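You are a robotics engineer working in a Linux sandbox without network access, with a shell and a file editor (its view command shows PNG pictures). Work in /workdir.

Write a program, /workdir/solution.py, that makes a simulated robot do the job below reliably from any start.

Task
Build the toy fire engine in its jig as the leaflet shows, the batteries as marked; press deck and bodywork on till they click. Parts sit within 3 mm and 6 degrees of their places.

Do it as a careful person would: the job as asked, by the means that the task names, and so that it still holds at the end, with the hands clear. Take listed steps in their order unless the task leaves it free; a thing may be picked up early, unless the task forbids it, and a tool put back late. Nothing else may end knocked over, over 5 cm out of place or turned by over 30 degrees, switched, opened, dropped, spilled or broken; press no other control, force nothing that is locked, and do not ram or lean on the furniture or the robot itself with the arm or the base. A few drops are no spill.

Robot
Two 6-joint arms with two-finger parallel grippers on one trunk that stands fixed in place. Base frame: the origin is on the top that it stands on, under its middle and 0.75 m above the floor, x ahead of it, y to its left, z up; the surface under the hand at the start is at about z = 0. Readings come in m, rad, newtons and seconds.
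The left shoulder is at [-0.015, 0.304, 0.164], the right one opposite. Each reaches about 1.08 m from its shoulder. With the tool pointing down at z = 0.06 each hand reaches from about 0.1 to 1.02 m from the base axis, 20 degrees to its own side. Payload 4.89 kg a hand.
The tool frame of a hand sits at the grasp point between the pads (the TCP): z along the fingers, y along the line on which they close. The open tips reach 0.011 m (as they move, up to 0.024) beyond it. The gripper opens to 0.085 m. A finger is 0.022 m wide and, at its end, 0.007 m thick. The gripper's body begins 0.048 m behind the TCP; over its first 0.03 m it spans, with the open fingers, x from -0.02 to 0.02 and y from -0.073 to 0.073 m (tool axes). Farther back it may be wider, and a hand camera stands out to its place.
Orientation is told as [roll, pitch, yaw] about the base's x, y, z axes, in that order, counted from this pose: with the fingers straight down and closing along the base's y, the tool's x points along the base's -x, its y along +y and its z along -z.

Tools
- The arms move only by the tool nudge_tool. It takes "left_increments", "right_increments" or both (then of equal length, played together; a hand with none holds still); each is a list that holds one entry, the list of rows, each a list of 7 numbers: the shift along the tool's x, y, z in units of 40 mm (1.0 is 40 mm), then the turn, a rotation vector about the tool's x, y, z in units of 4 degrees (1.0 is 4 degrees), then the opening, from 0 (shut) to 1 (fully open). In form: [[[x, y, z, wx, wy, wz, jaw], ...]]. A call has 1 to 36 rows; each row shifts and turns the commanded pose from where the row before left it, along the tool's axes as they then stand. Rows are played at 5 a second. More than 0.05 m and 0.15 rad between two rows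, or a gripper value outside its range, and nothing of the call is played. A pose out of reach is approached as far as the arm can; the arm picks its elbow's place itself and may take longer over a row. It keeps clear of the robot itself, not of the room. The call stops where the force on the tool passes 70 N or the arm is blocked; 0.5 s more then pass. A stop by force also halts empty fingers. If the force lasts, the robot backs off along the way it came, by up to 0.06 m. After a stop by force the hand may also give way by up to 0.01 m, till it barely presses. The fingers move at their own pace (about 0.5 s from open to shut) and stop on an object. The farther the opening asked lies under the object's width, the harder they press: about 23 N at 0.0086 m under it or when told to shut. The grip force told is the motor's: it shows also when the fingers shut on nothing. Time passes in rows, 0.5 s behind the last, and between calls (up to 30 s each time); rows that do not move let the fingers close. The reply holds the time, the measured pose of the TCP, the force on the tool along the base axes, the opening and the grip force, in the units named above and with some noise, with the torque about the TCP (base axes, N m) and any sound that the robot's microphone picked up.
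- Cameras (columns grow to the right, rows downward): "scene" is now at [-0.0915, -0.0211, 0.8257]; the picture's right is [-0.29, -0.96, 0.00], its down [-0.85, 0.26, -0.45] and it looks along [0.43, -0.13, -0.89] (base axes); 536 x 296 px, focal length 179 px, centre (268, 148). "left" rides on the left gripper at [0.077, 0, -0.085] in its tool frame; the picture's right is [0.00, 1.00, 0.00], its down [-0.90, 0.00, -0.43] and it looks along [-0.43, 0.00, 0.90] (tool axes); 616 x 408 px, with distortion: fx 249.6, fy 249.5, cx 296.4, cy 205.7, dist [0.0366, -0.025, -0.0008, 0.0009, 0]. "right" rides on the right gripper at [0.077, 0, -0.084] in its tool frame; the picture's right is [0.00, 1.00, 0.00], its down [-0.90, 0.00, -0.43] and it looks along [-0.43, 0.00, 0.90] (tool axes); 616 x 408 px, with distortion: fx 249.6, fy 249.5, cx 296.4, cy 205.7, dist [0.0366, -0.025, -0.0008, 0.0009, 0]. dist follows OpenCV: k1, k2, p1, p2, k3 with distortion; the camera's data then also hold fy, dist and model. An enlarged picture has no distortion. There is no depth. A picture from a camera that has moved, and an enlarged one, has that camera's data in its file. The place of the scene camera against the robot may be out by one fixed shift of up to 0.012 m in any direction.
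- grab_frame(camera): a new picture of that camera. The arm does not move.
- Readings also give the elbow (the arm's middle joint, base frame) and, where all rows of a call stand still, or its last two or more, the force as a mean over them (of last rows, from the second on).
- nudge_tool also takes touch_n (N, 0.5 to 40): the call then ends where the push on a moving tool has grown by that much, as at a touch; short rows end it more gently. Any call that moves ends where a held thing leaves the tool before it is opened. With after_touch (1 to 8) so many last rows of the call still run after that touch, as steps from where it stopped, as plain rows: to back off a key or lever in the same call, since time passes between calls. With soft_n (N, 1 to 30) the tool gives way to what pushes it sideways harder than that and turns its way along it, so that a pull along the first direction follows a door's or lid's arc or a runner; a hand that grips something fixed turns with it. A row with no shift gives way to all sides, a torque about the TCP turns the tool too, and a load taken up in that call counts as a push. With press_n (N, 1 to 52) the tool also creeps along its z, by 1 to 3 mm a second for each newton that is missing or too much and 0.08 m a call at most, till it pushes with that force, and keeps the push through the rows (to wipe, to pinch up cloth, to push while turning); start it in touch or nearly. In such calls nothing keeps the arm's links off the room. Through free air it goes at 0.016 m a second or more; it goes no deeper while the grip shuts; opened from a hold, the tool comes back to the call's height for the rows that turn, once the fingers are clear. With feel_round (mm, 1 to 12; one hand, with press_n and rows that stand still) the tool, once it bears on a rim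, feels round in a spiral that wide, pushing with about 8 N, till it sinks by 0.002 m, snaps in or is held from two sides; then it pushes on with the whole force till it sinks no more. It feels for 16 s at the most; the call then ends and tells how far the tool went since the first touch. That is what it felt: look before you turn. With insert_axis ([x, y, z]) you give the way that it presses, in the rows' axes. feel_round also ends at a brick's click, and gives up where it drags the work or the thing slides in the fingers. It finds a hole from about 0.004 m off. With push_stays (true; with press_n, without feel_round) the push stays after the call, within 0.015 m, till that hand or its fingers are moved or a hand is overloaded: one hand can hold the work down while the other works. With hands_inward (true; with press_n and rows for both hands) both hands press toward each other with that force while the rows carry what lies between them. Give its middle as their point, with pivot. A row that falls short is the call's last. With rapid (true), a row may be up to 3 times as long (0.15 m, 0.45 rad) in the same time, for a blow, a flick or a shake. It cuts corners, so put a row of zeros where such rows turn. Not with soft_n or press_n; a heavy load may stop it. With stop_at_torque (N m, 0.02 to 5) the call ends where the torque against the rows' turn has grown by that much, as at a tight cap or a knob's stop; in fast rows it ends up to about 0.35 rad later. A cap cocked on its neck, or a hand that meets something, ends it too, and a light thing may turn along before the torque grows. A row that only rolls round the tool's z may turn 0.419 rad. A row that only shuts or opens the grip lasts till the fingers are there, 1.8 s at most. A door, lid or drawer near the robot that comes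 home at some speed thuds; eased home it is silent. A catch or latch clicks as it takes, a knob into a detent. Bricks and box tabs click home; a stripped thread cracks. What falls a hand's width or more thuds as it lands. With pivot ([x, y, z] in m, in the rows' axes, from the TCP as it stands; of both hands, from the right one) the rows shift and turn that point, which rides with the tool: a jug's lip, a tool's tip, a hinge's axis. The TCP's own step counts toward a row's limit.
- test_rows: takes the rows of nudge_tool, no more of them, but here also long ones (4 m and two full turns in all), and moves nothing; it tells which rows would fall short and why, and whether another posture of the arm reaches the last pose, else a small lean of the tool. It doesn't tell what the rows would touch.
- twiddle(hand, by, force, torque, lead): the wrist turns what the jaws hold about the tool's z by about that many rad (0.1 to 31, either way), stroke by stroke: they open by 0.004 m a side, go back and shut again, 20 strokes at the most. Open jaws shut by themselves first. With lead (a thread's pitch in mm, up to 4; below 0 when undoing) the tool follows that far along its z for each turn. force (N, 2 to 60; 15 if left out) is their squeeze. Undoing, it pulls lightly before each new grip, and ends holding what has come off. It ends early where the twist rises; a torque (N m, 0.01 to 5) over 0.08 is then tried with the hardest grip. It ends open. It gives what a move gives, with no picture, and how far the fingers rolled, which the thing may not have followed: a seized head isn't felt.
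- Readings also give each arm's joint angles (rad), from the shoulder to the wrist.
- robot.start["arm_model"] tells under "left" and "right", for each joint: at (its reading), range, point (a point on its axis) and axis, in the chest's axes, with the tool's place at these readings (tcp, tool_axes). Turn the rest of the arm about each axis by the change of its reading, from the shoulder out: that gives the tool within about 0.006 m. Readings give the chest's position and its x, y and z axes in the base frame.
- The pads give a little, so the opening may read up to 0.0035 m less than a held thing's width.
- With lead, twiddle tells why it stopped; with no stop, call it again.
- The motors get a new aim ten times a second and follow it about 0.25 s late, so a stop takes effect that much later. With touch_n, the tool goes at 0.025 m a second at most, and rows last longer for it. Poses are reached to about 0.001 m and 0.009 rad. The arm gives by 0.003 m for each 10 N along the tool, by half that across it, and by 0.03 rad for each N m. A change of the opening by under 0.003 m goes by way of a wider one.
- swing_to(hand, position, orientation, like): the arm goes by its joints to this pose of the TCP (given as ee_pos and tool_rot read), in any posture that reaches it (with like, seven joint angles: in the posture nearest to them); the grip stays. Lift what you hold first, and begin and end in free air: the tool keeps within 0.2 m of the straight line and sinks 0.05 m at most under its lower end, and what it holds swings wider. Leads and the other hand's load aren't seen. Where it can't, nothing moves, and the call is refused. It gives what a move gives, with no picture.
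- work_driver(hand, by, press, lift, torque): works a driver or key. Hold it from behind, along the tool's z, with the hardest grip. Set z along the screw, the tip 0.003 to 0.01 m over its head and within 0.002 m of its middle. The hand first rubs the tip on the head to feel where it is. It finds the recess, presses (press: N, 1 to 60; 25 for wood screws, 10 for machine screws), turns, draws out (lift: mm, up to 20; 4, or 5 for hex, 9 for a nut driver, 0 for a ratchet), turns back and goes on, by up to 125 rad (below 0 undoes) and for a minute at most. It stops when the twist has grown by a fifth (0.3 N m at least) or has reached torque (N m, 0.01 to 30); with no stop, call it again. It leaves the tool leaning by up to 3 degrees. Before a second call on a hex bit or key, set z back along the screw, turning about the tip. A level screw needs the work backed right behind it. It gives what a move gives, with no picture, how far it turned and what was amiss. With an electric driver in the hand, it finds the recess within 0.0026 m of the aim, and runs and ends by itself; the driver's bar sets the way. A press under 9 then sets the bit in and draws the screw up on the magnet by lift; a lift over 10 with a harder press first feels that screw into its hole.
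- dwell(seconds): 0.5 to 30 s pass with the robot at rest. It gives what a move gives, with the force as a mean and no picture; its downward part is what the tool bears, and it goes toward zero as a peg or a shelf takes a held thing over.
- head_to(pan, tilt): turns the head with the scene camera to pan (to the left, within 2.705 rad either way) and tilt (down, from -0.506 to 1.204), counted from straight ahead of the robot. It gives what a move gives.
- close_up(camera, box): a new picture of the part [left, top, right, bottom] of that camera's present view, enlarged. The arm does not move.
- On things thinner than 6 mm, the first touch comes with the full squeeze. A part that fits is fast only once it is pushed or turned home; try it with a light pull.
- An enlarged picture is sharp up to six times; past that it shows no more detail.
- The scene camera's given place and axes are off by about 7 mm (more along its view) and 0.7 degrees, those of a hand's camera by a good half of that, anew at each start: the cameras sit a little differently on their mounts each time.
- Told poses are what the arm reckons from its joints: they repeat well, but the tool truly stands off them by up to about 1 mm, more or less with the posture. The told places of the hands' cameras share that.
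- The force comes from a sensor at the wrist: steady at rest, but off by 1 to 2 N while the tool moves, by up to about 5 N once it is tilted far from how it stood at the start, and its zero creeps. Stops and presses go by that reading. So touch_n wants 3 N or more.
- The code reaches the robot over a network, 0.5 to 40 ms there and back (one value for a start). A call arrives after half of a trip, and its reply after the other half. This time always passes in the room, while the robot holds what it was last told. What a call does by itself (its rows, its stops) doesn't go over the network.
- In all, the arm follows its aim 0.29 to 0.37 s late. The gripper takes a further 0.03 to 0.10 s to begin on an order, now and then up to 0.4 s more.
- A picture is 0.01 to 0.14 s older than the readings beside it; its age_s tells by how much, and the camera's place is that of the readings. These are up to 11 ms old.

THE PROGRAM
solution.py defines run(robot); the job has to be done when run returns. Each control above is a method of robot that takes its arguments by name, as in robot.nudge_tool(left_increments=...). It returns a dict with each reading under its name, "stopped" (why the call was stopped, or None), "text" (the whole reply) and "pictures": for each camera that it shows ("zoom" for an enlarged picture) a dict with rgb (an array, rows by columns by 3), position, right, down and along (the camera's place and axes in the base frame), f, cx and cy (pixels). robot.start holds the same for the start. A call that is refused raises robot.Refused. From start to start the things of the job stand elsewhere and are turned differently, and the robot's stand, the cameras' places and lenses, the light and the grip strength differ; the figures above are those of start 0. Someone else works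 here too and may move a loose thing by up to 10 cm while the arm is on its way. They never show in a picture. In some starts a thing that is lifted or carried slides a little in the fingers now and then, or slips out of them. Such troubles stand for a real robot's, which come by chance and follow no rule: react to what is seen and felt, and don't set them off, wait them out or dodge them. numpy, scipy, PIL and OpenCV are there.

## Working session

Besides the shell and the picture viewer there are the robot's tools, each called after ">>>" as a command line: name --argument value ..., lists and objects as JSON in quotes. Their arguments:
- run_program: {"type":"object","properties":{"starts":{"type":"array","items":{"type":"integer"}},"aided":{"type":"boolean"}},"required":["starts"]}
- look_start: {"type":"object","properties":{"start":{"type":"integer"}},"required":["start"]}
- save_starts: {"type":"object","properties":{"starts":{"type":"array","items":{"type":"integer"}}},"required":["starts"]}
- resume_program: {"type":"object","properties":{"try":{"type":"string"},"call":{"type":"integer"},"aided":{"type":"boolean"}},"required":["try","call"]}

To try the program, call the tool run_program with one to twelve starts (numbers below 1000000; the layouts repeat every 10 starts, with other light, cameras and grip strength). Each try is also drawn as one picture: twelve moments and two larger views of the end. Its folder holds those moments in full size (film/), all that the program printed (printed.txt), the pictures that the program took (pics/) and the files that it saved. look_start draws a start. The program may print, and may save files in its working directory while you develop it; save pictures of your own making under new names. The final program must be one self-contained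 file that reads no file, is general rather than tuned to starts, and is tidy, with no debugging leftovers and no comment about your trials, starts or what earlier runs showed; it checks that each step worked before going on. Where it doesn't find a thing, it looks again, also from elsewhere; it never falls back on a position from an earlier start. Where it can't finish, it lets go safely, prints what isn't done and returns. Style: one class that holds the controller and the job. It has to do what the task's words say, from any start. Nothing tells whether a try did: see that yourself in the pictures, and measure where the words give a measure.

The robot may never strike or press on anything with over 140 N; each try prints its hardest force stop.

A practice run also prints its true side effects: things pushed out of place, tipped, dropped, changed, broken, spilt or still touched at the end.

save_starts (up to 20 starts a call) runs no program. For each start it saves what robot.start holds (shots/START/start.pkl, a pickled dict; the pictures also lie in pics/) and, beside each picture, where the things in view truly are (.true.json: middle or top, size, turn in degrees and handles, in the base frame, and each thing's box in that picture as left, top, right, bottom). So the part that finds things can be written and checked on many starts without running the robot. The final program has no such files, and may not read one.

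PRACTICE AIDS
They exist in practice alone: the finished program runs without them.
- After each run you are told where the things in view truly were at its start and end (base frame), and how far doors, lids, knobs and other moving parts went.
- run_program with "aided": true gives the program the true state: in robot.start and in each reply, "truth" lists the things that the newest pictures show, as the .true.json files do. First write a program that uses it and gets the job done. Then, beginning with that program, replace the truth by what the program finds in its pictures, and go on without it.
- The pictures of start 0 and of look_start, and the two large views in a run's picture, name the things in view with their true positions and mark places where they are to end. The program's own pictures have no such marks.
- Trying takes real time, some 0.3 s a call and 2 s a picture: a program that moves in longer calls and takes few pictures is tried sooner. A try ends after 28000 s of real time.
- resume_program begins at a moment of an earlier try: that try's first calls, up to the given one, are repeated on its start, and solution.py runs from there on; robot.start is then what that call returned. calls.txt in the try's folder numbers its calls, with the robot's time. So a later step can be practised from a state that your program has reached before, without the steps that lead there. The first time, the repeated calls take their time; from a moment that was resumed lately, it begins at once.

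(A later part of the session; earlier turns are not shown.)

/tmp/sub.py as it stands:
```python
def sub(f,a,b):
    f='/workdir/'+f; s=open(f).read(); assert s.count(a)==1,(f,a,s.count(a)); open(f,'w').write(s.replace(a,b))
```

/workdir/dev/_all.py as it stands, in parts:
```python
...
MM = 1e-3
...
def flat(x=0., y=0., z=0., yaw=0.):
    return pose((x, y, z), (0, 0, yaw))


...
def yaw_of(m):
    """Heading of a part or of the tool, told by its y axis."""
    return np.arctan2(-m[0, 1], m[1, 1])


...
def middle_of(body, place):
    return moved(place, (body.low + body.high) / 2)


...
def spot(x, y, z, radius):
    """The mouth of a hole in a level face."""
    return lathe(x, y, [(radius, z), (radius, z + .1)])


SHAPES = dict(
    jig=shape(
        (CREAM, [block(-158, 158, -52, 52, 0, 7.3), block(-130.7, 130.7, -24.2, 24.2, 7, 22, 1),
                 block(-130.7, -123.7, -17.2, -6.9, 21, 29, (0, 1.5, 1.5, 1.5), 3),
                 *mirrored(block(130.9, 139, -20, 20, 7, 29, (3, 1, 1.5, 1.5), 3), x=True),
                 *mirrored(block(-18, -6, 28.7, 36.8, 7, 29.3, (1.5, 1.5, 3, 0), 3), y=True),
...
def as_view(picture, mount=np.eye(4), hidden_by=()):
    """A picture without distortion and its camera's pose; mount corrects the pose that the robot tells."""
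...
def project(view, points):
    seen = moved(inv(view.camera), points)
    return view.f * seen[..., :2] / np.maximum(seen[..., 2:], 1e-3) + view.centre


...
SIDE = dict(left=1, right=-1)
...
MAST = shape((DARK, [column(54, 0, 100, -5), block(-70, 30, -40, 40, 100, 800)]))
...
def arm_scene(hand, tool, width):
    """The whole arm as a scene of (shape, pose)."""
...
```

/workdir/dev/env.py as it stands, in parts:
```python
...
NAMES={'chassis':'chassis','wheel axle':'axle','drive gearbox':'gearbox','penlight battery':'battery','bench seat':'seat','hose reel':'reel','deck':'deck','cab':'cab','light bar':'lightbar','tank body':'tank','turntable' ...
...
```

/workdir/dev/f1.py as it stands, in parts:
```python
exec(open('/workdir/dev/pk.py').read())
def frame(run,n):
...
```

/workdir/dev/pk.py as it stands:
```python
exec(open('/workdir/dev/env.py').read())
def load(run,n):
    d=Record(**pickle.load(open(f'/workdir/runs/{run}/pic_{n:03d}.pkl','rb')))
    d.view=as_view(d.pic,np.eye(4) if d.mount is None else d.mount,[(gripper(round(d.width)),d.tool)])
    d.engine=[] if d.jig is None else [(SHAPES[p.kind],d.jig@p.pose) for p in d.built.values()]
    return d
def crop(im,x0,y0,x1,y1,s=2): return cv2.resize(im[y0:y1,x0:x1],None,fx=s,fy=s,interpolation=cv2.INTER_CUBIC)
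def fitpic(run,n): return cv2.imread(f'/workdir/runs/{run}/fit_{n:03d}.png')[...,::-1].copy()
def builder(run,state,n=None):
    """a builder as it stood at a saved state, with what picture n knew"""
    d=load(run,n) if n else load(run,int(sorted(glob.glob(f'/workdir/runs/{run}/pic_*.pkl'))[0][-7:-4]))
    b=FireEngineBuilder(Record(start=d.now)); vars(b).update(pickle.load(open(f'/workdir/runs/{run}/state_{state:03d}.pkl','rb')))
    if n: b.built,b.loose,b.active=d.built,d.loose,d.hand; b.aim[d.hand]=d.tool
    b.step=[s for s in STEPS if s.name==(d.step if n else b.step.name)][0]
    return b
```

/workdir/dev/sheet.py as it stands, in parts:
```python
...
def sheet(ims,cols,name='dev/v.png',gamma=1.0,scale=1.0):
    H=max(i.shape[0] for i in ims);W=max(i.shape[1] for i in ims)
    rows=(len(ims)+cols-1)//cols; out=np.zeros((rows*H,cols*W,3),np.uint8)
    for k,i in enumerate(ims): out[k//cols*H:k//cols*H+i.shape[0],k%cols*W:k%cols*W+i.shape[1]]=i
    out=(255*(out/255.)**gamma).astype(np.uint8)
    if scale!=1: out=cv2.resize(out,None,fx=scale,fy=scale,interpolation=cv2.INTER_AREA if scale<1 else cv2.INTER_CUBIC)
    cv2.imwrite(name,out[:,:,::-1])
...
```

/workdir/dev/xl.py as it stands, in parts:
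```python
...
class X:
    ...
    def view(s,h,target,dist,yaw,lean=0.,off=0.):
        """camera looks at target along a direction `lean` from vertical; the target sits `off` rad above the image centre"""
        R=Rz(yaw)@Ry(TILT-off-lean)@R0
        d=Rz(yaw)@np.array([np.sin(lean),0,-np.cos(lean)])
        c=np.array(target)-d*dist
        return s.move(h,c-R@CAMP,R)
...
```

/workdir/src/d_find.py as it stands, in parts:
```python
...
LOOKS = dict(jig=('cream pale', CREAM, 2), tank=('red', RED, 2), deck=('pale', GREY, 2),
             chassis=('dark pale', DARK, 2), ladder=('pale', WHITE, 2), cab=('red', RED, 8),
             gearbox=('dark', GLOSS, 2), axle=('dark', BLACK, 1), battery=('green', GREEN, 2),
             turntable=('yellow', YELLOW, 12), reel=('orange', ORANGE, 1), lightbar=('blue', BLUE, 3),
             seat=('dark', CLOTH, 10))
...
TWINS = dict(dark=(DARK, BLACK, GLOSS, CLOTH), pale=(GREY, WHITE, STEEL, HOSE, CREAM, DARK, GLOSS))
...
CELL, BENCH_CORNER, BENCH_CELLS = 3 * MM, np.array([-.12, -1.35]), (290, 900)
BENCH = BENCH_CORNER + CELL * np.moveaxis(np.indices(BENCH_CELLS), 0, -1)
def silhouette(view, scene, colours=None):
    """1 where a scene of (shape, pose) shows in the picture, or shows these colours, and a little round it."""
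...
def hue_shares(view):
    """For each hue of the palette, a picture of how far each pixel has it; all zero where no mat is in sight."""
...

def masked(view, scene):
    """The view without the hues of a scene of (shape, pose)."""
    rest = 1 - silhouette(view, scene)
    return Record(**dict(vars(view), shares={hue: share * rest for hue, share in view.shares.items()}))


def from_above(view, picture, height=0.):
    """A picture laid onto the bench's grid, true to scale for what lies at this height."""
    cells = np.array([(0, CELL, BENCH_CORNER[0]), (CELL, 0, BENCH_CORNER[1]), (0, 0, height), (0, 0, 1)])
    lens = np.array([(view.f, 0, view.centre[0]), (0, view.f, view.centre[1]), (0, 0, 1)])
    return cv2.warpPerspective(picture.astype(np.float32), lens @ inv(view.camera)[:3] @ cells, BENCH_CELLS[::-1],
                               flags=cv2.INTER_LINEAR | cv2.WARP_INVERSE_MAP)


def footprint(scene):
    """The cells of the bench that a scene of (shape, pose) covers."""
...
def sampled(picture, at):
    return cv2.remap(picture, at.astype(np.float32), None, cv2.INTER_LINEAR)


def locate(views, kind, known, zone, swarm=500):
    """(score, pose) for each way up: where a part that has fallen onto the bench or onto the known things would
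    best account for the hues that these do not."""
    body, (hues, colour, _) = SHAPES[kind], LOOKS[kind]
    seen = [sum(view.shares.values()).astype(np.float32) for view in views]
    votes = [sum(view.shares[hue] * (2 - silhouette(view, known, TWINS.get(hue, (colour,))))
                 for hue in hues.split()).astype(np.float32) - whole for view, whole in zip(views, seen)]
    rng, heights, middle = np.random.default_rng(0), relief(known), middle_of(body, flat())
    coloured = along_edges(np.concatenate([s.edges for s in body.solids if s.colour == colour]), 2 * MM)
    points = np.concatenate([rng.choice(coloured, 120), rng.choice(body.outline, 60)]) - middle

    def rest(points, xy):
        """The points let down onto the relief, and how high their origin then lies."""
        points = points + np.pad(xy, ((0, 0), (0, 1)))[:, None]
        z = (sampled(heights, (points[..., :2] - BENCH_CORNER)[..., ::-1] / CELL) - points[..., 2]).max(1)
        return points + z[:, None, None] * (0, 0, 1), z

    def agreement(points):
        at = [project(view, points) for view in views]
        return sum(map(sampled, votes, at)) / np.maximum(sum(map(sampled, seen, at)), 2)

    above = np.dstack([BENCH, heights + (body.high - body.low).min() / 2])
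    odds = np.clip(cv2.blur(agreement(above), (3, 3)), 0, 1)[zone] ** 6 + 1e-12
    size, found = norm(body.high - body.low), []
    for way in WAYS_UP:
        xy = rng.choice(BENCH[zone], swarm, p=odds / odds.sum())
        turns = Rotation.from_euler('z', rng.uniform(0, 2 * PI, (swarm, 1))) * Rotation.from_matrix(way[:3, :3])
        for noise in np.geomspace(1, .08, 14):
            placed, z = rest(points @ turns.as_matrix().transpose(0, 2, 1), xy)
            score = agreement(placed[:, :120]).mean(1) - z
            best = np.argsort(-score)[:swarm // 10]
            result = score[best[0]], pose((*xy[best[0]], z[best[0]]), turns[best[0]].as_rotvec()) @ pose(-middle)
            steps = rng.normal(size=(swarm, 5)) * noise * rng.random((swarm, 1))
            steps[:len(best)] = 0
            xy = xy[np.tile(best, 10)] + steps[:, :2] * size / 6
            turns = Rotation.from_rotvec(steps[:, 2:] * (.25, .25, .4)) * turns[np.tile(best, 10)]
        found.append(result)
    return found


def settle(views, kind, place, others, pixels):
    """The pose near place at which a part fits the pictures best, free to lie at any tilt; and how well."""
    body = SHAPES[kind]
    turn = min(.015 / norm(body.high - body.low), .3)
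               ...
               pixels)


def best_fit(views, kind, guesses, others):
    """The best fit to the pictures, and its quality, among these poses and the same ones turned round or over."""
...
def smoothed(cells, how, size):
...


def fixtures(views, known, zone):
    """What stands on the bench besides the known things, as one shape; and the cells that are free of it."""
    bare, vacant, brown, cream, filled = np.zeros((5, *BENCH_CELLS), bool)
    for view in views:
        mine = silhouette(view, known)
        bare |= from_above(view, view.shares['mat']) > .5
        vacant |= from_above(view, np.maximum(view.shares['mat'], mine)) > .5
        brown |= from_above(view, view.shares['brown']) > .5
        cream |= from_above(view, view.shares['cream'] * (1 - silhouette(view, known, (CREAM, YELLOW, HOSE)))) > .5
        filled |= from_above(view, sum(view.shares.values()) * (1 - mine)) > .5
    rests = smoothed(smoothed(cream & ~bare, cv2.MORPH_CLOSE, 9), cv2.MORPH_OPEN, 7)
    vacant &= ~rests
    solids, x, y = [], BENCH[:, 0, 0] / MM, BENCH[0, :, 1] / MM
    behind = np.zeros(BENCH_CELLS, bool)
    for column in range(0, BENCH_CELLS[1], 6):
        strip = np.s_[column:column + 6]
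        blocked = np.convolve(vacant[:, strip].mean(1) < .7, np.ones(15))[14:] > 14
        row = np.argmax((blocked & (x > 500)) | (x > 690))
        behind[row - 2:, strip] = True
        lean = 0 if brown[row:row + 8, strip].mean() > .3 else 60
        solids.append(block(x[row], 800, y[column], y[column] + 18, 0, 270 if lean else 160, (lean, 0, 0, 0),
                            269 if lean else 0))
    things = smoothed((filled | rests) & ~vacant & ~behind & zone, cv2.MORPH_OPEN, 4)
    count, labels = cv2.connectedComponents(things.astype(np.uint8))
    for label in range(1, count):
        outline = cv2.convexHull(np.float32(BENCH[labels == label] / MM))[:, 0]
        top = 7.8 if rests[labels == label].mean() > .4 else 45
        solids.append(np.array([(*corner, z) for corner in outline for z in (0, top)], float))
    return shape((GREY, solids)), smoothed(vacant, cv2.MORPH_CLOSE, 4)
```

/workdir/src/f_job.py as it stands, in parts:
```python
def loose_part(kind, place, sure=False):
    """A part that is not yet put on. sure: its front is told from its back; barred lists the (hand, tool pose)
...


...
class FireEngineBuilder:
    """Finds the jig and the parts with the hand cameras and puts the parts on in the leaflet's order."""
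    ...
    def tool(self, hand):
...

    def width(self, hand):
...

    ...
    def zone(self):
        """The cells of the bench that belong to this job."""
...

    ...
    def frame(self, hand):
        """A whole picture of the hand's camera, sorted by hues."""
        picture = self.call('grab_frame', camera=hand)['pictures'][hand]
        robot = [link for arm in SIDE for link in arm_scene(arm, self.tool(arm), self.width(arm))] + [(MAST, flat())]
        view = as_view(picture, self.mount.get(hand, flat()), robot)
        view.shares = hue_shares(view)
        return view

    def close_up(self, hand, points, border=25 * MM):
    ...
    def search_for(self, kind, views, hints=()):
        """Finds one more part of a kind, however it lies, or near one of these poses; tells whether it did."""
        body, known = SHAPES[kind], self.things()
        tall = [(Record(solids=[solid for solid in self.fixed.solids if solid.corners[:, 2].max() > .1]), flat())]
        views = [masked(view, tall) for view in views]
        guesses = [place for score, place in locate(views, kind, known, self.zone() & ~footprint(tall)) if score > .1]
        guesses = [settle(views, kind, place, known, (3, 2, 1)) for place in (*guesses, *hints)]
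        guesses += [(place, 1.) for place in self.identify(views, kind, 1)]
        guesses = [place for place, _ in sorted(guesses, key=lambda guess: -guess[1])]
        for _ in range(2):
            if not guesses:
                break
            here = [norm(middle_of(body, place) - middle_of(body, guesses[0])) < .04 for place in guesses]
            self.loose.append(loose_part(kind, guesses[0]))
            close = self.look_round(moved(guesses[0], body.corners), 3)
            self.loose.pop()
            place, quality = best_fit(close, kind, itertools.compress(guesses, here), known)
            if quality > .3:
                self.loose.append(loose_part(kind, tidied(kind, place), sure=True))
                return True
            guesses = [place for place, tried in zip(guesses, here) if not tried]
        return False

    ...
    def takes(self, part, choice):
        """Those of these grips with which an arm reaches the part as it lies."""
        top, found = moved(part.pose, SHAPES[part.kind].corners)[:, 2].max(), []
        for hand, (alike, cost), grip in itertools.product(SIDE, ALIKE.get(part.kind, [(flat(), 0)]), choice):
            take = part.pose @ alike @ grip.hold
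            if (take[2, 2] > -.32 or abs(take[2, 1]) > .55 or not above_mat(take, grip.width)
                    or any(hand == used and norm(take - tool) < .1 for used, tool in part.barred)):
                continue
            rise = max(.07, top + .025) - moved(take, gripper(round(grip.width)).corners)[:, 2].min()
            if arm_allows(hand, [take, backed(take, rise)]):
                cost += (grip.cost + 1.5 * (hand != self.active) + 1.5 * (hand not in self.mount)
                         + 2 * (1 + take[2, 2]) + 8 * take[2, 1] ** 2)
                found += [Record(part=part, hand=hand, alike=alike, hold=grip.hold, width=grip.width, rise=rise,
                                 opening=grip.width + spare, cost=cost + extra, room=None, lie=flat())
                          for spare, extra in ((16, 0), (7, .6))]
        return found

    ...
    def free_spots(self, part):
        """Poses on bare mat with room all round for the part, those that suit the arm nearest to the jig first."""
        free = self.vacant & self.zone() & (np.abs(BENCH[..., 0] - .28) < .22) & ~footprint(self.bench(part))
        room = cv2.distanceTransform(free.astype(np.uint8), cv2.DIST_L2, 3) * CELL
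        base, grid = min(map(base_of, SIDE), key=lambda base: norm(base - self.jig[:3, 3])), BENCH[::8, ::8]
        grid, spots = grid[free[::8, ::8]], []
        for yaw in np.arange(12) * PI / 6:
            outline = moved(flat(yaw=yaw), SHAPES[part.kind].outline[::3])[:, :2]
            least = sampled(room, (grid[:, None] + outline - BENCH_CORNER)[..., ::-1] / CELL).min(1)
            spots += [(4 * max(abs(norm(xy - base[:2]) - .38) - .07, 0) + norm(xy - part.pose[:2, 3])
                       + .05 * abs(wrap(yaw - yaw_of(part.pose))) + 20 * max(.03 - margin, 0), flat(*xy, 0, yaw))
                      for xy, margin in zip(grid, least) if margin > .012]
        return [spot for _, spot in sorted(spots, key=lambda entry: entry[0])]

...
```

View /workdir/dev/v.png

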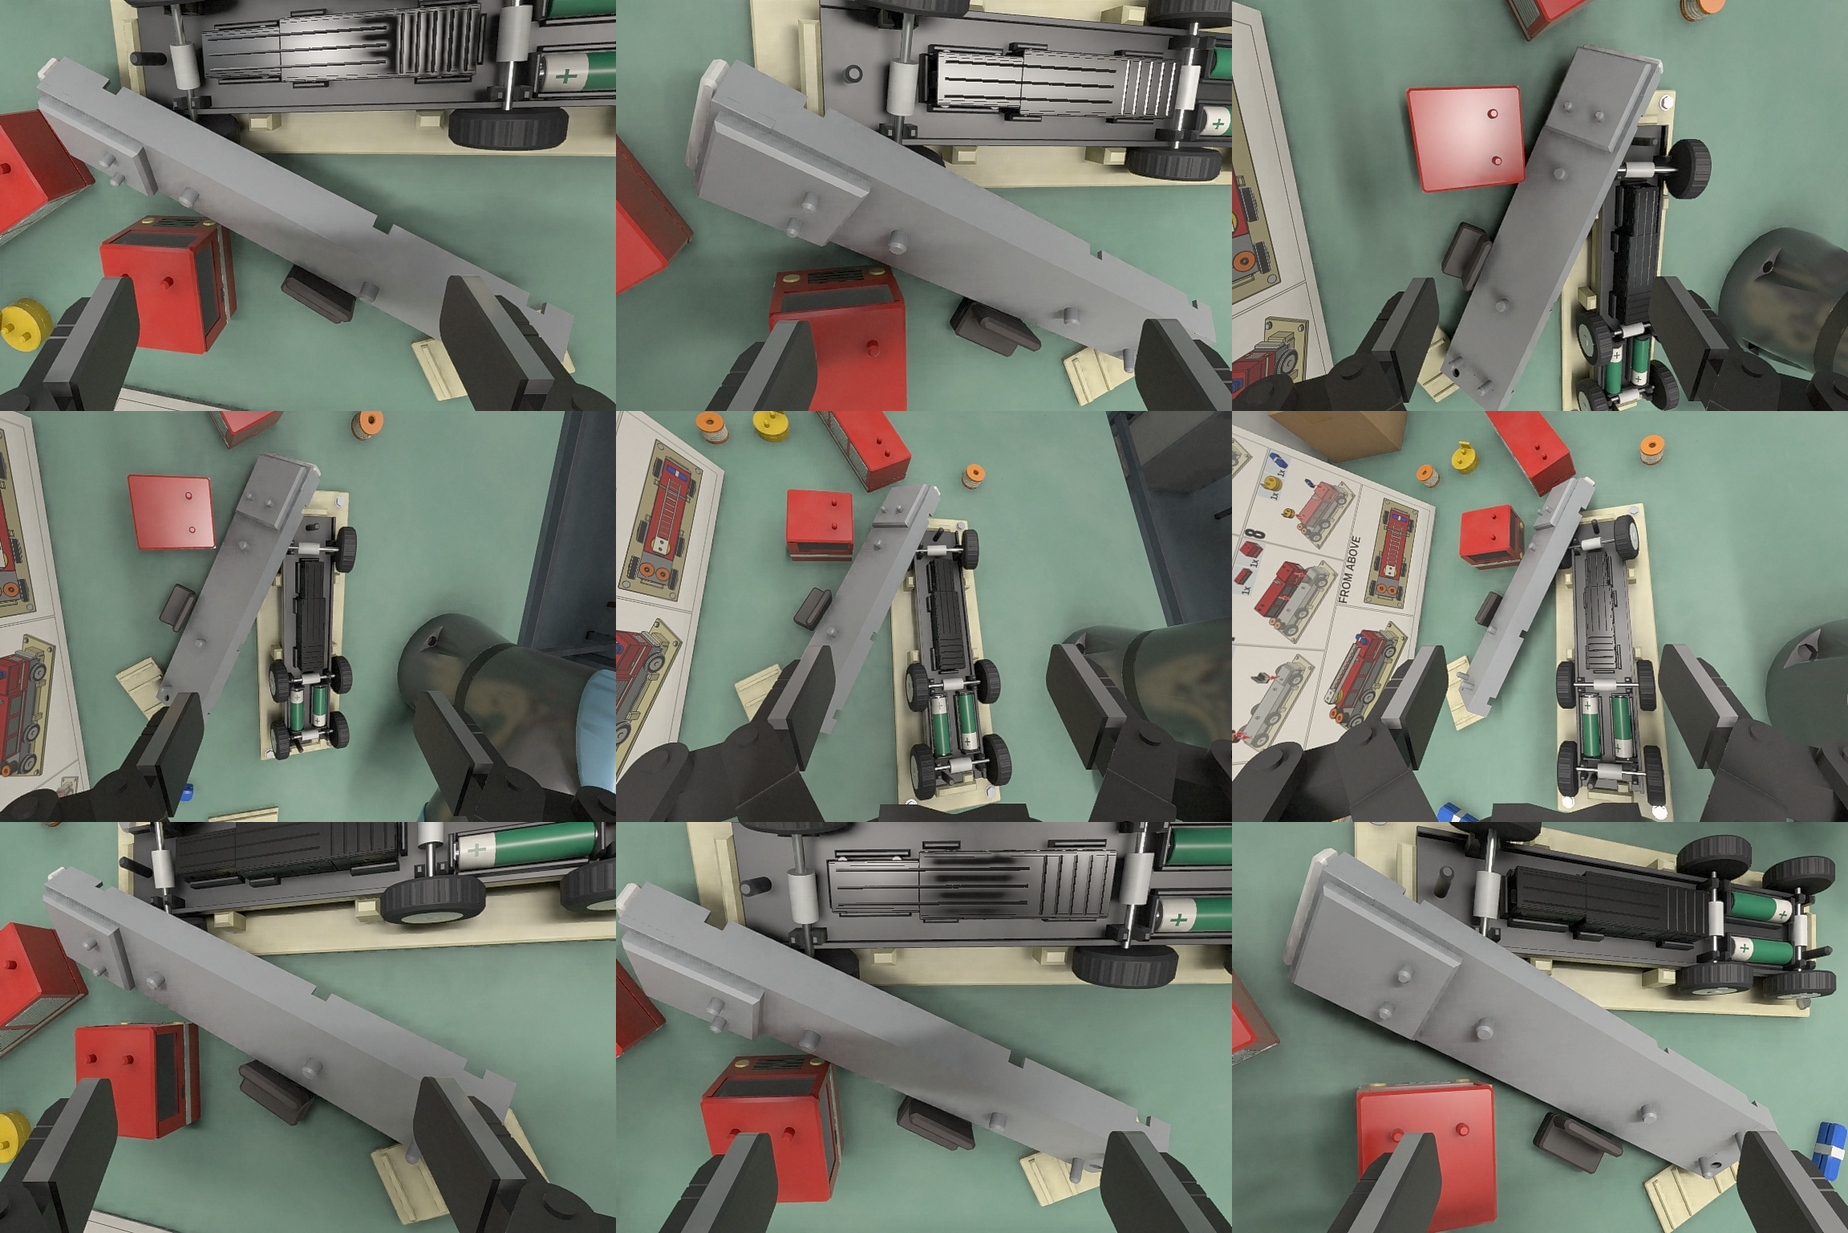

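```bash
cd /workdir/runs; for f in 0[12][0349]_*/log.txt; do awk -v r=${f%%/*} '/PICK/{p=$2" from "$11} /left the tool/{l=$0; getline n; if(n!~/DROP/){match(l,/\([-0-9.,]+ y/); a=substr(l,RSTART,RLENGTH); match(l,/stopped in row [0-9]+/); split(l,w," "); printf "%s %s rows %s %s at %s", r,p,w[5],substr(l,RSTART+11,RLENGTH-11),a; want=1}} want&&/^(found|NOT found)/{print " => " substr($0,1,110); want=0}' $f; done
```

```text
013_start4 battery from (460.3,-107.3,4.8 rows 21 row 9 at (404.6,-134.4,98.0 y014_start0 tank from (366.1,-590.9,-0.0 rows 36 row 8 at (360.4,-576.5,140.4 y => found tank 308 (375.2,-593.1,0.0 y86.0) up [0.0, 0.0, 1.0] err [-0.0, 0.0, -0.0] yaw 86.0 tilt 0
014_start1 deck from (167.6,-687.4,0.1 rows 20 row 9 at (247.5,-612.2,93.0 y => found deck 239 (167.4,-687.5,21.8 y127.1) up [-0.0, 0.0, -1.0] err [-0.0, -0.0, 14.0] yaw -53.0 tilt 0
014_start1 turntable from (402.9,-344.8,0.0 rows 30 row 17 at (409.9,-246.7,115.1 y => found turntable 403 (354.1,-269.5,21.7 y157.4) up [-0.24, 0.44, -0.87] err [1.0, -0.0, -0.0] yaw -30.0 tilt 15
014_start7 reel from (516.0,-729.6,0.0 rows 36 row 11 at (437.0,-619.7,127.2 y => found reel 342 (519.6,-728.6,0.0 y-3.2) up [0.0, -0.0, 1.0] err [0.0, -0.0, 0.0] yaw 24.0 tilt 0
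019_start112 chassis from (111.9,-177.6,-0.0 rows 27 row 8 at (150.1,-166.0,94.0 y => found chassis 55 (115.9,-177.3,0.0 y43.9) up [0.0, 0.0, 1.0] err [0.0, -1.0, 0.0] yaw 44.0 tilt 0
019_start112 chassis from (111.9,-177.6,-0.0 rows ng  at 019_start112 axle from (152.9,-598.2,-0.0 rows 22 row 9 at (168.9,-640.1,127.7 y => found axle 150 (144.8,-655.0,0.0 y172.4) up [-0.0, 0.0, 1.0] err [0.0, 0.0, 0.0] yaw 172.0 tilt 1
019_start112 axle from (152.9,-598.2,-0.0 rows ng  at 020_start116 tank from (381.0,-584.2,-0.3 rows 36 row 8 at (380.7,-583.6,166.2 y => found tank 364 (362.4,-576.6,0.0 y18.0) up [-0.0, 0.0, 1.0] err [-61.0, -3.0, -0.0] yaw 19.0 tilt 0
020_start116 tank from (381.0,-584.2,-0.3 rows ng  at  => found tank 385 (300.3,-579.4,0.0 y19.1) up [-0.0, 0.0, 1.0] err [1.0, -1.0, -0.0] yaw 19.0 tilt 0
020_start118 chassis from (164.4,3.9,-0.0 rows 33 row 14 at (186.1,-44.0,127.9 y => found chassis 116 (172.3,-34.5,8.6 y40.6) up [0.05, -0.05, 1.0] err [1.0, -1.0, -0.0] yaw 41.0 tilt 4
020_start118 chassis from (164.4,3.9,-0.0 rows ng  at 023_start120 battery from (449.2,-159.5,4.9 rows 21 row 8 at (411.3,-168.6,112.6 y => found battery 210 (476.1,-157.3,4.7 y0.9) up [-0.17, 0.0, 0.98] err [-0.0, 0.0, -1.0] yaw 1.0 tilt 46
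023_start120 battery from (449.2,-159.5,4.9 rows ng  at  => NOT found reel 326 [([0.466, -0.288, 0.01], 0), ([0.417, -0.098, 0.013], 90)]
023_start122 deck from (107.2,-959.4,0.1 rows 33 row 8 at (124.3,-921.8,128.6 y => found deck 283 (121.1,-965.1,0.0 y106.6) up [0.0, 0.0, 1.0] err [-1.0, -1.0, 0.0] yaw 106.0 tilt 0
023_start122 deck from (107.2,-959.4,0.1 rows ng  at  => found reel 358 (494.3,-826.6,0.1 y90.1) up [-0.0, -0.0, 1.0] err [-0.0, -1.0, 0.0] yaw 103.0 tilt 0
```

```bash
cd /workdir; export OMP_NUM_THREADS=1 OPENBLAS_NUM_THREADS=1; cat > dev/f2.py <<'EOF'
"""replays saved searches: the real search_for, with look_round giving the saved close views that show the spot"""
exec(open('/workdir/dev/pk.py').read())
def frame(run,n):
    d=load(run,n); b=FireEngineBuilder(Record(start=d.now))
    robot=[l for a in SIDE for l in arm_scene(a,b.tool(a),b.width(a))]+[(MAST,flat())]
    v=as_view(d.pic,d.mount,robot); v.shares=hue_shares(v); return v,d
def replay(f):
    run=f.split('/')[-2]; S=Record(**pickle.load(open(f,'rb'))); t0=time.time()
    if not S.truth: return print(f,'no truth')
    F=[frame(run,n) for n in S.views]; kind=S.kind; body=SHAPES[kind]; close=[load(run,n) for n in S.close]
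    b=FireEngineBuilder(Record(start=F[0][1].now)); b.jig=F[0][1].jig; b.fixed=S.fixed; b.built={}
    b.loose=[loose_part(k,m) for k,m in S.known]; looks=[]
    def look_round(points,count):
        m=points.mean(0); looks.append(np.round(m/MM).tolist())
        return [d.view for d in close if norm(project(d.view,m[None])[0]-d.view.size/2)<150][:3]
    b.look_round=look_round
    ok=b.search_for(kind,[v for v,_ in F],getattr(S,'hints',()))
    T=[t for d in close[-3:] for t in d.truth or [] if NAMES.get(t['name'])==kind] or S.truth
    if not ok: return print(f[5:],kind,'NOT FOUND looked at',looks,[(t['centre'],t['tilt']) for t in S.truth],flush=True)
    p=b.loose[-1].pose; t=min(T,key=lambda t:norm(t['centre']-middle_of(body,p)))
    print(f[5:],kind,len(looks),'err',np.round((t['centre']-middle_of(body,p))/MM),'tilt',round(np.degrees(np.arccos(np.clip(p[2,2],-1,1)))),'true',t['tilt'],'yaw',round(np.degrees(yaw_of(p))),t['yaw'],'%.0fs'%(time.time()-t0),flush=True)
for f in sys.argv[1:]: replay(f)
EOF
cat > /tmp/e5.py <<'EOF'
from sub import sub
sub('src/f_job.py','''            here = [norm(middle_of(body, place) - middle_of(body, guesses[0])) < .04 for place in guesses]
''','''            spot = middle_of(body, guesses[0])
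            here = [norm(middle_of(body, place) - spot) < .04 for place in guesses]
''')
sub('src/f_job.py','''            place, quality = best_fit(close, kind, itertools.compress(guesses, here), known)
''','''            closer = locate([sorted_by_hues(view) for view in close], kind, known, norm(BENCH - spot[:2], axis=2) < .04)
            place, quality = best_fit(close, kind, [*itertools.compress(guesses, here), *closer], known)
''')
sub('src/f_job.py','''        guesses = [place for score, place in locate(views, kind, known, self.zone() & ~footprint(tall)) if score > .1]
        guesses = [settle(views, kind, place, known, (3, 2, 1)) for place in (*guesses, *hints)]
''','''        guesses = [settle(views, kind, place, known, (3, 2, 1))
                   for place in (*locate(views, kind, known, self.zone() & ~footprint(tall)), *hints)]
''')
sub('src/f_job.py','''        view = as_view(picture, self.mount.get(hand, flat()), robot)
        view.shares = hue_shares(view)
        return view
''','''        return sorted_by_hues(as_view(picture, self.mount.get(hand, flat()), robot))
''')
sub('src/d_find.py','''def masked(view, scene):''','''def sorted_by_hues(view):
    view.shares = hue_shares(view)
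    return view


def masked(view, scene):''')
sub('src/d_find.py','''    """(score, pose) for each way up: where a part that has fallen onto the bench or onto the known things would
    best account for the hues that these do not."""
    body, (hues, colour, _) = SHAPES[kind], LOOKS[kind]
''','''    """Poses, one at most for each way up, at which a part that has fallen onto the bench or onto the known things
    would account for the hues that these do not. Thin orange rims blur to brown."""
    if not (views and zone.any()):
        return []
    body, hues, colour = SHAPES[kind], LOOKS[kind][0].replace('orange', 'orange brown'), LOOKS[kind][1]
''')
sub('src/d_find.py','''        found.append(result)
    return found
''','''        found.append(result)
    return [place for score, place in found if score > .1]
''')
sub('src/f_job.py','abs(take[2, 1]) > .55','abs(take[2, 1]) > .75')
EOF
PYTHONPATH=/tmp python /tmp/e5.py; (python dev/f2.py runs/023_start12[04]/search_*.pkl > /tmp/a.txt 2>&1 &) ; python dev/f2.py runs/023_start12[27]/search_*.pkl > /tmp/b.txt 2>&1; cat /tmp/a.txt /tmp/b.txt
```

```text
023_start120/search_090.pkl axle 1 err [-0.  0.  0.] tilt 0 true 61 yaw 91 91.0 9s
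023_start120/search_210.pkl battery 1 err [-0.  0. -1.] tilt 10 true 46 yaw 1 1.0 8s
023_start120/search_326.pkl reel NOT FOUND looked at [[418.0, -97.0, 11.0], [289.0, -170.0, 90.0]] [([0.466, -0.288, 0.01], 0), ([0.417, -0.098, 0.013], 90)]
023_start120/search_350.pkl reel 1 err [-0.  0. -0.] tilt 90 true 90 yaw 88 179.0 10s
023_start120/search_408.pkl reel 1 err [-0.  0. -1.] tilt 90 true 90 yaw 89 179.0 8s
023_start120/search_432.pkl reel 1 err [-0.  0. -0.] tilt 90 true 90 yaw 89 179.0 10s
023_start120/search_468.pkl reel 1 err [-0.  0. -0.] tilt 90 true 90 yaw 89 179.0 8s
023_start120/search_492.pkl reel 1 err [-0.  0. -1.] tilt 90 true 90 yaw -91 179.0 10s
023_start124/search_095.pkl axle 1 err [-0.  0.  0.] tilt 0 true 47 yaw -174 -174.0 10s
023_start124/search_146.pkl axle 1 err [ 0. -0. -0.] tilt 0 true 33 yaw 90 -90.0 9s
023_start124/search_274.pkl gearbox 1 err [ 0.  0. -0.] tilt 19 true 162 yaw 1 0.0 9s
023_start124/search_323.pkl gearbox 1 err [-1. -0.  0.] tilt 0 true 0 yaw 60 60.0 9s
023_start124/search_397.pkl reel NOT FOUND looked at [[416.0, -88.0, 15.0], [287.0, -169.0, 125.0]] [([0.21, -0.262, 0.01], 0), ([0.418, -0.089, 0.013], 90)]
023_start124/search_421.pkl reel NOT FOUND looked at [[351.0, -933.0, 13.0]] [([0.21, -0.262, 0.01], 0), ([0.418, -0.089, 0.013], 90)]
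023_start124/search_489.pkl reel 1 err [ 0.  0. -1.] tilt 89 true 90 yaw 42 134.0 7s
023_start124/search_514.pkl reel NOT FOUND looked at [[355.0, -928.0, 15.0]] [([0.289, -0.17, 0.062], 0), ([0.418, -0.089, 0.013], 90)]
023_start124/search_557.pkl reel 1 err [ 0.  0. -1.] tilt 88 true 90 yaw 43 134.0 7s
023_start124/search_582.pkl reel NOT FOUND looked at [[467.0, -906.0, 13.0], [354.0, -931.0, 13.0]] [([0.289, -0.17, 0.062], 0), ([0.418, -0.089, 0.013], 90)]
023_start122/search_121.pkl axle 1 err [ 0. -1. -1.] tilt 21 true 104 yaw 90 144.0 10s
023_start122/search_175.pkl battery 1 err [ 0. -1. -1.] tilt 1 true 14 yaw -89 -90.0 9s
023_start122/search_232.pkl gearbox 1 err [ 0. -1. -1.] tilt 5 true 5 yaw 42 42.0 9s
023_start122/search_283.pkl deck 1 err [-1. -1.  0.] tilt 0 true 0 yaw 107 106.0 15s
023_start122/search_358.pkl reel 1 err [-0. -1.  0.] tilt 0 true 0 yaw 90 103.0 9s
023_start122/search_431.pkl tank 1 err [-1. -2. -0.] tilt 0 true 0 yaw -125 -125.0 10s
023_start122/search_506.pkl turntable 1 err [-2. -2.  0.] tilt 1 true 0 yaw -51 -51.0 16s
023_start127/search_081.pkl chassis 1 err [-0. -0.  0.] tilt 0 true 0 yaw -10 -10.0 25s
023_start127/search_154.pkl axle 1 err [1. 0. 0.] tilt 0 true 111 yaw -130 -130.0 9s
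023_start127/search_205.pkl axle 1 err [ 1.  1. -1.] tilt 0 true 15 yaw 90 90.0 10s
023_start127/search_243.pkl battery 1 err [-0. -0. -0.] tilt 0 true 6 yaw 23 22.0 8s
023_start127/search_294.pkl battery 1 err [-0.  0. -1.] tilt 1 true 9 yaw 24 24.0 8s
023_start127/search_357.pkl battery 1 err [-0.  1. -0.] tilt 0 true 160 yaw 90 90.0 8s
023_start127/search_429.pkl gearbox 1 err [ 0. -0.  0.] tilt 93 true 92 yaw -99 17.0 9s
023_start127/search_461.pkl gearbox 1 err [ 1. -1.  0.] tilt 90 true 90 yaw 71 -92.0 8s
023_start127/search_495.pkl gearbox 1 err [-0. -0.  0.] tilt 90 true 90 yaw -88 -91.0 8s
023_start127/search_528.pkl gearbox 1 err [-1. -0. -2.] tilt 11 true 0 yaw -82 -82.0 9s
023_start127/search_641.pkl deck NOT FOUND looked at [[359.0, -528.0, 27.0], [311.0, -494.0, 125.0]] [([0.358, -0.54, 0.039], 46)]
023_start127/search_674.pkl deck NOT FOUND looked at [[339.0, -555.0, 37.0], [128.0, -1142.0, 30.0]] [([0.358, -0.54, 0.039], 46)]
023_start127/search_722.pkl deck 1 err [-2. -5. -0.] tilt 45 true 46 yaw -118 -117.0 20s
023_start127/search_810.pkl deck 1 err [ 0.  1. -0.] tilt 45 true 46 yaw -117 -117.0 20s
```

```bash
cd /workdir; export OMP_NUM_THREADS=1 OPENBLAS_NUM_THREADS=1; cat > /tmp/e6.py <<'EOF'
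from sub import sub
sub('src/f_job.py','''        guesses = [settle(views, kind, place, known, (3, 2, 1))
                   for place in (*locate(views, kind, known, self.zone() & ~footprint(tall)), *hints)]
''','''        zone = self.zone() & mat_in(views) & ~footprint(tall)
        guesses = [settle(views, kind, place, known, (3, 2, 1)) for place in (*locate(views, kind, known, zone), *hints)]
''')
sub('src/d_find.py','''def fixtures(views, known, zone):''','''def mat_in(views):
    """The cells of the bench that these pictures show to be mat, be it bare or with something on it."""
    bare = sum(from_above(view, view.shares['mat']) > .5 for view in views) + np.zeros(BENCH_CELLS)
    return smoothed(smoothed(bare > 0, cv2.MORPH_OPEN, 5), cv2.MORPH_CLOSE, 61)


def fixtures(views, known, zone):''')
sub('src/d_find.py','''            score = agreement(placed[:, :120]).mean(1) - z
''','''            score = agreement(placed[:, :120]).mean(1) - z + 2 * (at_cells(inside, xy[:, None])[:, 0] - 1)
''')
sub('src/d_find.py','''        z = (sampled(heights, (points[..., :2] - BENCH_CORNER)[..., ::-1] / CELL) - points[..., 2]).max(1)
''','''        z = (at_cells(heights, points) - points[..., 2]).max(1)
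''')
sub('src/d_find.py','''    size, found = norm(body.high - body.low), []
''','''    size, inside, found = norm(body.high - body.low), zone.astype(np.float32), []
''')
sub('src/d_find.py','''def locate(''','''def at_cells(grid, points):
    return sampled(grid, (points[..., :2] - BENCH_CORNER)[..., ::-1] / CELL)


def locate(''')
sub('src/f_job.py','''sampled(room, (grid[:, None] + outline - BENCH_CORNER)[..., ::-1] / CELL).min(1)''','''at_cells(room, grid[:, None] + outline).min(1)''')
EOF
PYTHONPATH=/tmp python /tmp/e6.py; cat > /tmp/t9.py <<'EOF'
import sys; fs=sys.argv[1:]; sys.argv=['x']
exec(open('/workdir/dev/f2.py').read())
ims=[]
for f in fs:
    run=f.split('/')[-2]; S=Record(**pickle.load(open(f,'rb'))); F=[frame(run,n) for n in S.views]; views=[v for v,_ in F]
    m=mat_in(views); im=np.zeros((*BENCH_CELLS,3),np.uint8)
    for v in views[::-1]:
        ok=from_above(v,sum(v.shares.values()))>.5; im[ok]=from_above(v,v.rgb)[ok]
    im[~m]//=3; ims.append(im)
sheet(ims,2,name='/workdir/dev/v.png')
EOF
python /tmp/t9.py runs/023_start124/search_{397,421,514}.pkl runs/023_start127/search_674.pkl runs/019_start111/search_170.pkl runs/023_start122/search_283.pkl;  python dev/f2.py runs/023_start124/search_{421,514,582}.pkl runs/019_start111/search_170.pkl
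```

```text
023_start124/search_421.pkl reel NOT FOUND looked at [] [([0.21, -0.262, 0.01], 0), ([0.418, -0.089, 0.013], 90)]
023_start124/search_514.pkl reel NOT FOUND looked at [] [([0.289, -0.17, 0.062], 0), ([0.418, -0.089, 0.013], 90)]
023_start124/search_582.pkl reel NOT FOUND looked at [[418.0, -89.0, 14.0]] [([0.289, -0.17, 0.062], 0), ([0.418, -0.089, 0.013], 90)]
019_start111/search_170.pkl axle 1 err [ 0. -0.  0.] tilt 0 true 148 yaw -61 -61.0 8s
```

View /workdir/dev/v.png

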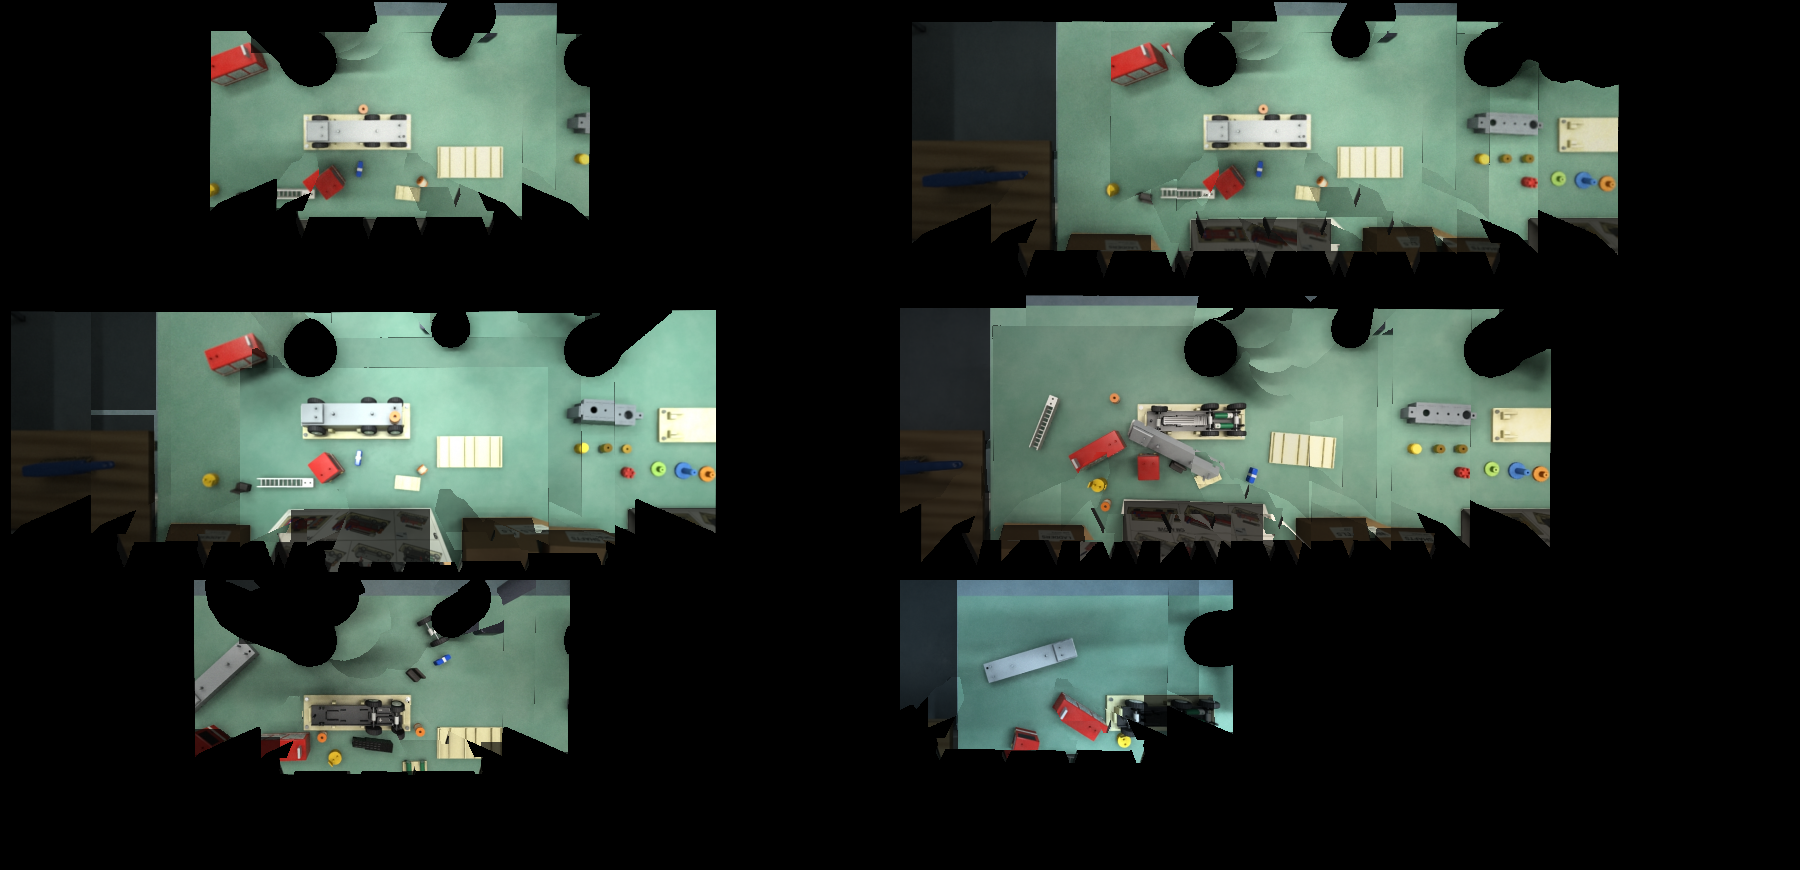

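```bash
cd /workdir; export OMP_NUM_THREADS=1 OPENBLAS_NUM_THREADS=1; cat > /tmp/e7.py <<'EOF'
from sub import sub
sub('src/d_find.py','''    would account for the hues that these do not. Thin orange rims blur to brown."""
''','''    would account for the hues that these do not. The thin rims of a reel on its side blur into its hose."""
''')
sub('src/d_find.py','''    body, hues, colour = SHAPES[kind], LOOKS[kind][0].replace('orange', 'orange brown'), LOOKS[kind][1]
''','''    body, (hues, colour, _) = SHAPES[kind], LOOKS[kind]
    hues = dict(orange=1, brown=1, cream=.5, pale=.5) if kind == 'reel' else dict.fromkeys(hues.split(), 1)
''')
sub('src/d_find.py','''    votes = [sum(view.shares[hue] * (2 - silhouette(view, known, TWINS.get(hue, (colour,))))
                 for hue in hues.split()).astype(np.float32) - whole for view, whole in zip(views, seen)]
''','''    votes = [sum(weight * view.shares[hue] * (2 - silhouette(view, known, TWINS.get(hue, (colour,))))
                 for hue, weight in hues.items()).astype(np.float32) - whole for view, whole in zip(views, seen)]
''')
sub('src/f_job.py',"zone = self.zone() & mat_in(views) & ~footprint(tall)","zone = self.zone() & (mat_in(views) | footprint(known)) & ~footprint(tall)")
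sub('src/d_find.py',"    return [place for score, place in found if score > .1]","    if DBG: print([(round(s,2),np.round(middle_of(body,p)/MM).tolist()) for s,p in found])\n    return [place for score, place in found if score > .1]")
EOF
PYTHONPATH=/tmp python /tmp/e7.py; sed -i '2a DBG=1' dev/f2.py; python dev/f2.py runs/023_start124/search_{397,421,514,582}.pkl runs/023_start120/search_{326,350}.pkl runs/023_start122/search_358.pkl runs/014_start7/search_342.pkl
```

```text
[(np.float64(0.45), [419.0, -87.0, 13.0]), (np.float64(0.47), [419.0, -88.0, 13.0]), (np.float64(0.6), [419.0, -88.0, 15.0]), (np.float64(0.62), [419.0, -88.0, 15.0]), (np.float64(0.65), [419.0, -88.0, 15.0]), (np.float64(0.63), [418.0, -86.0, 15.0])]
[(np.float64(-0.32), [280.0, -135.0, 40.0]), (np.float64(-0.3), [285.0, -134.0, 36.0]), (np.float64(-0.29), [287.0, -137.0, 40.0]), (np.float64(-0.29), [282.0, -137.0, 43.0]), (np.float64(-0.28), [280.0, -138.0, 43.0]), (np.float64(-0.29), [277.0, -137.0, 43.0])]
023_start124/search_397.pkl reel NOT FOUND looked at [[416.0, -88.0, 16.0], [287.0, -169.0, 125.0]] [([0.21, -0.262, 0.01], 0), ([0.418, -0.089, 0.013], 90)]
[(np.float64(0.21), [419.0, -88.0, 14.0]), (np.float64(0.24), [419.0, -88.0, 13.0]), (np.float64(0.38), [419.0, -88.0, 14.0]), (np.float64(0.4), [418.0, -88.0, 14.0]), (np.float64(0.41), [419.0, -88.0, 14.0]), (np.float64(0.4), [417.0, -87.0, 14.0])]
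023_start124/search_421.pkl reel NOT FOUND looked at [[418.0, -88.0, 12.0]] [([0.21, -0.262, 0.01], 0), ([0.418, -0.089, 0.013], 90)]
[(np.float64(0.2), [419.0, -91.0, 13.0]), (np.float64(0.19), [416.0, -89.0, 14.0]), (np.float64(0.43), [418.0, -89.0, 14.0]), (np.float64(0.48), [417.0, -88.0, 13.0]), (np.float64(0.45), [419.0, -90.0, 14.0]), (np.float64(0.46), [417.0, -87.0, 14.0])]
023_start124/search_514.pkl reel NOT FOUND looked at [[418.0, -89.0, 13.0]] [([0.289, -0.17, 0.062], 0), ([0.418, -0.089, 0.013], 90)]
[(np.float64(0.2), [419.0, -91.0, 14.0]), (np.float64(0.18), [420.0, -89.0, 13.0]), (np.float64(0.41), [417.0, -88.0, 14.0]), (np.float64(0.45), [419.0, -89.0, 14.0]), (np.float64(0.45), [419.0, -90.0, 14.0]), (np.float64(0.44), [417.0, -88.0, 14.0])]
023_start124/search_582.pkl reel NOT FOUND looked at [[418.0, -89.0, 14.0]] [([0.289, -0.17, 0.062], 0), ([0.418, -0.089, 0.013], 90)]
[(np.float64(0.22), [423.0, -100.0, 13.0]), (np.float64(0.27), [418.0, -99.0, 14.0]), (np.float64(0.6), [418.0, -98.0, 13.0]), (np.float64(0.66), [416.0, -98.0, 13.0]), (np.float64(0.71), [418.0, -98.0, 14.0]), (np.float64(0.58), [418.0, -98.0, 14.0])]
[(np.float64(-0.23), [274.0, -136.0, 38.0]), (np.float64(-0.23), [276.0, -136.0, 40.0]), (np.float64(-0.21), [286.0, -133.0, 37.0]), (np.float64(-0.21), [286.0, -133.0, 37.0]), (np.float64(-0.22), [286.0, -137.0, 40.0]), (np.float64(-0.21), [286.0, -133.0, 36.0])]
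023_start120/search_326.pkl reel NOT FOUND looked at [[417.0, -97.0, 12.0], [289.0, -170.0, 90.0]] [([0.466, -0.288, 0.01], 0), ([0.417, -0.098, 0.013], 90)]
[(np.float64(0.29), [417.0, -98.0, 13.0]), (np.float64(0.3), [417.0, -99.0, 13.0]), (np.float64(0.54), [418.0, -99.0, 13.0]), (np.float64(0.55), [416.0, -99.0, 13.0]), (np.float64(0.56), [418.0, -99.0, 13.0]), (np.float64(0.53), [416.0, -98.0, 13.0])]
[(np.float64(0.3), [421.0, -101.0, 13.0]), (np.float64(0.28), [417.0, -97.0, 12.0]), (np.float64(0.59), [417.0, -98.0, 13.0]), (np.float64(0.68), [417.0, -98.0, 13.0]), (np.float64(0.63), [417.0, -98.0, 13.0]), (np.float64(0.62), [417.0, -98.0, 13.0])]
023_start120/search_350.pkl reel 1 err [-0.  0. -0.] tilt 90 true 90 yaw 89 179.0 12s
[(np.float64(0.81), [495.0, -827.0, 11.0]), (np.float64(0.79), [495.0, -826.0, 11.0]), (np.float64(0.66), [495.0, -827.0, 13.0]), (np.float64(0.7), [493.0, -826.0, 13.0]), (np.float64(0.65), [496.0, -827.0, 13.0]), (np.float64(0.69), [494.0, -826.0, 13.0])]
[(np.float64(0.84), [494.0, -826.0, 10.0]), (np.float64(0.79), [494.0, -827.0, 10.0]), (np.float64(0.56), [494.0, -828.0, 13.0]), (np.float64(0.52), [493.0, -828.0, 13.0]), (np.float64(0.61), [492.0, -826.0, 13.0]), (np.float64(0.53), [495.0, -828.0, 13.0])]
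023_start122/search_358.pkl reel 1 err [-0. -1.  0.] tilt 0 true 0 yaw 90 103.0 9s
[(np.float64(0.77), [520.0, -728.0, 12.0]), (np.float64(0.75), [520.0, -729.0, 12.0]), (np.float64(0.62), [521.0, -730.0, 15.0]), (np.float64(0.68), [518.0, -728.0, 13.0]), (np.float64(0.66), [518.0, -728.0, 14.0]), (np.float64(0.66), [519.0, -728.0, 13.0])]
[(np.float64(0.78), [520.0, -728.0, 10.0]), (np.float64(0.77), [520.0, -728.0, 10.0]), (np.float64(0.61), [521.0, -730.0, 13.0]), (np.float64(0.53), [518.0, -729.0, 13.0]), (np.float64(0.57), [518.0, -729.0, 13.0]), (np.float64(0.54), [521.0, -729.0, 13.0])]
014_start7/search_342.pkl reel 1 err [ 0. -0.  0.] tilt 0 true 0 yaw -90 24.0 8s
```

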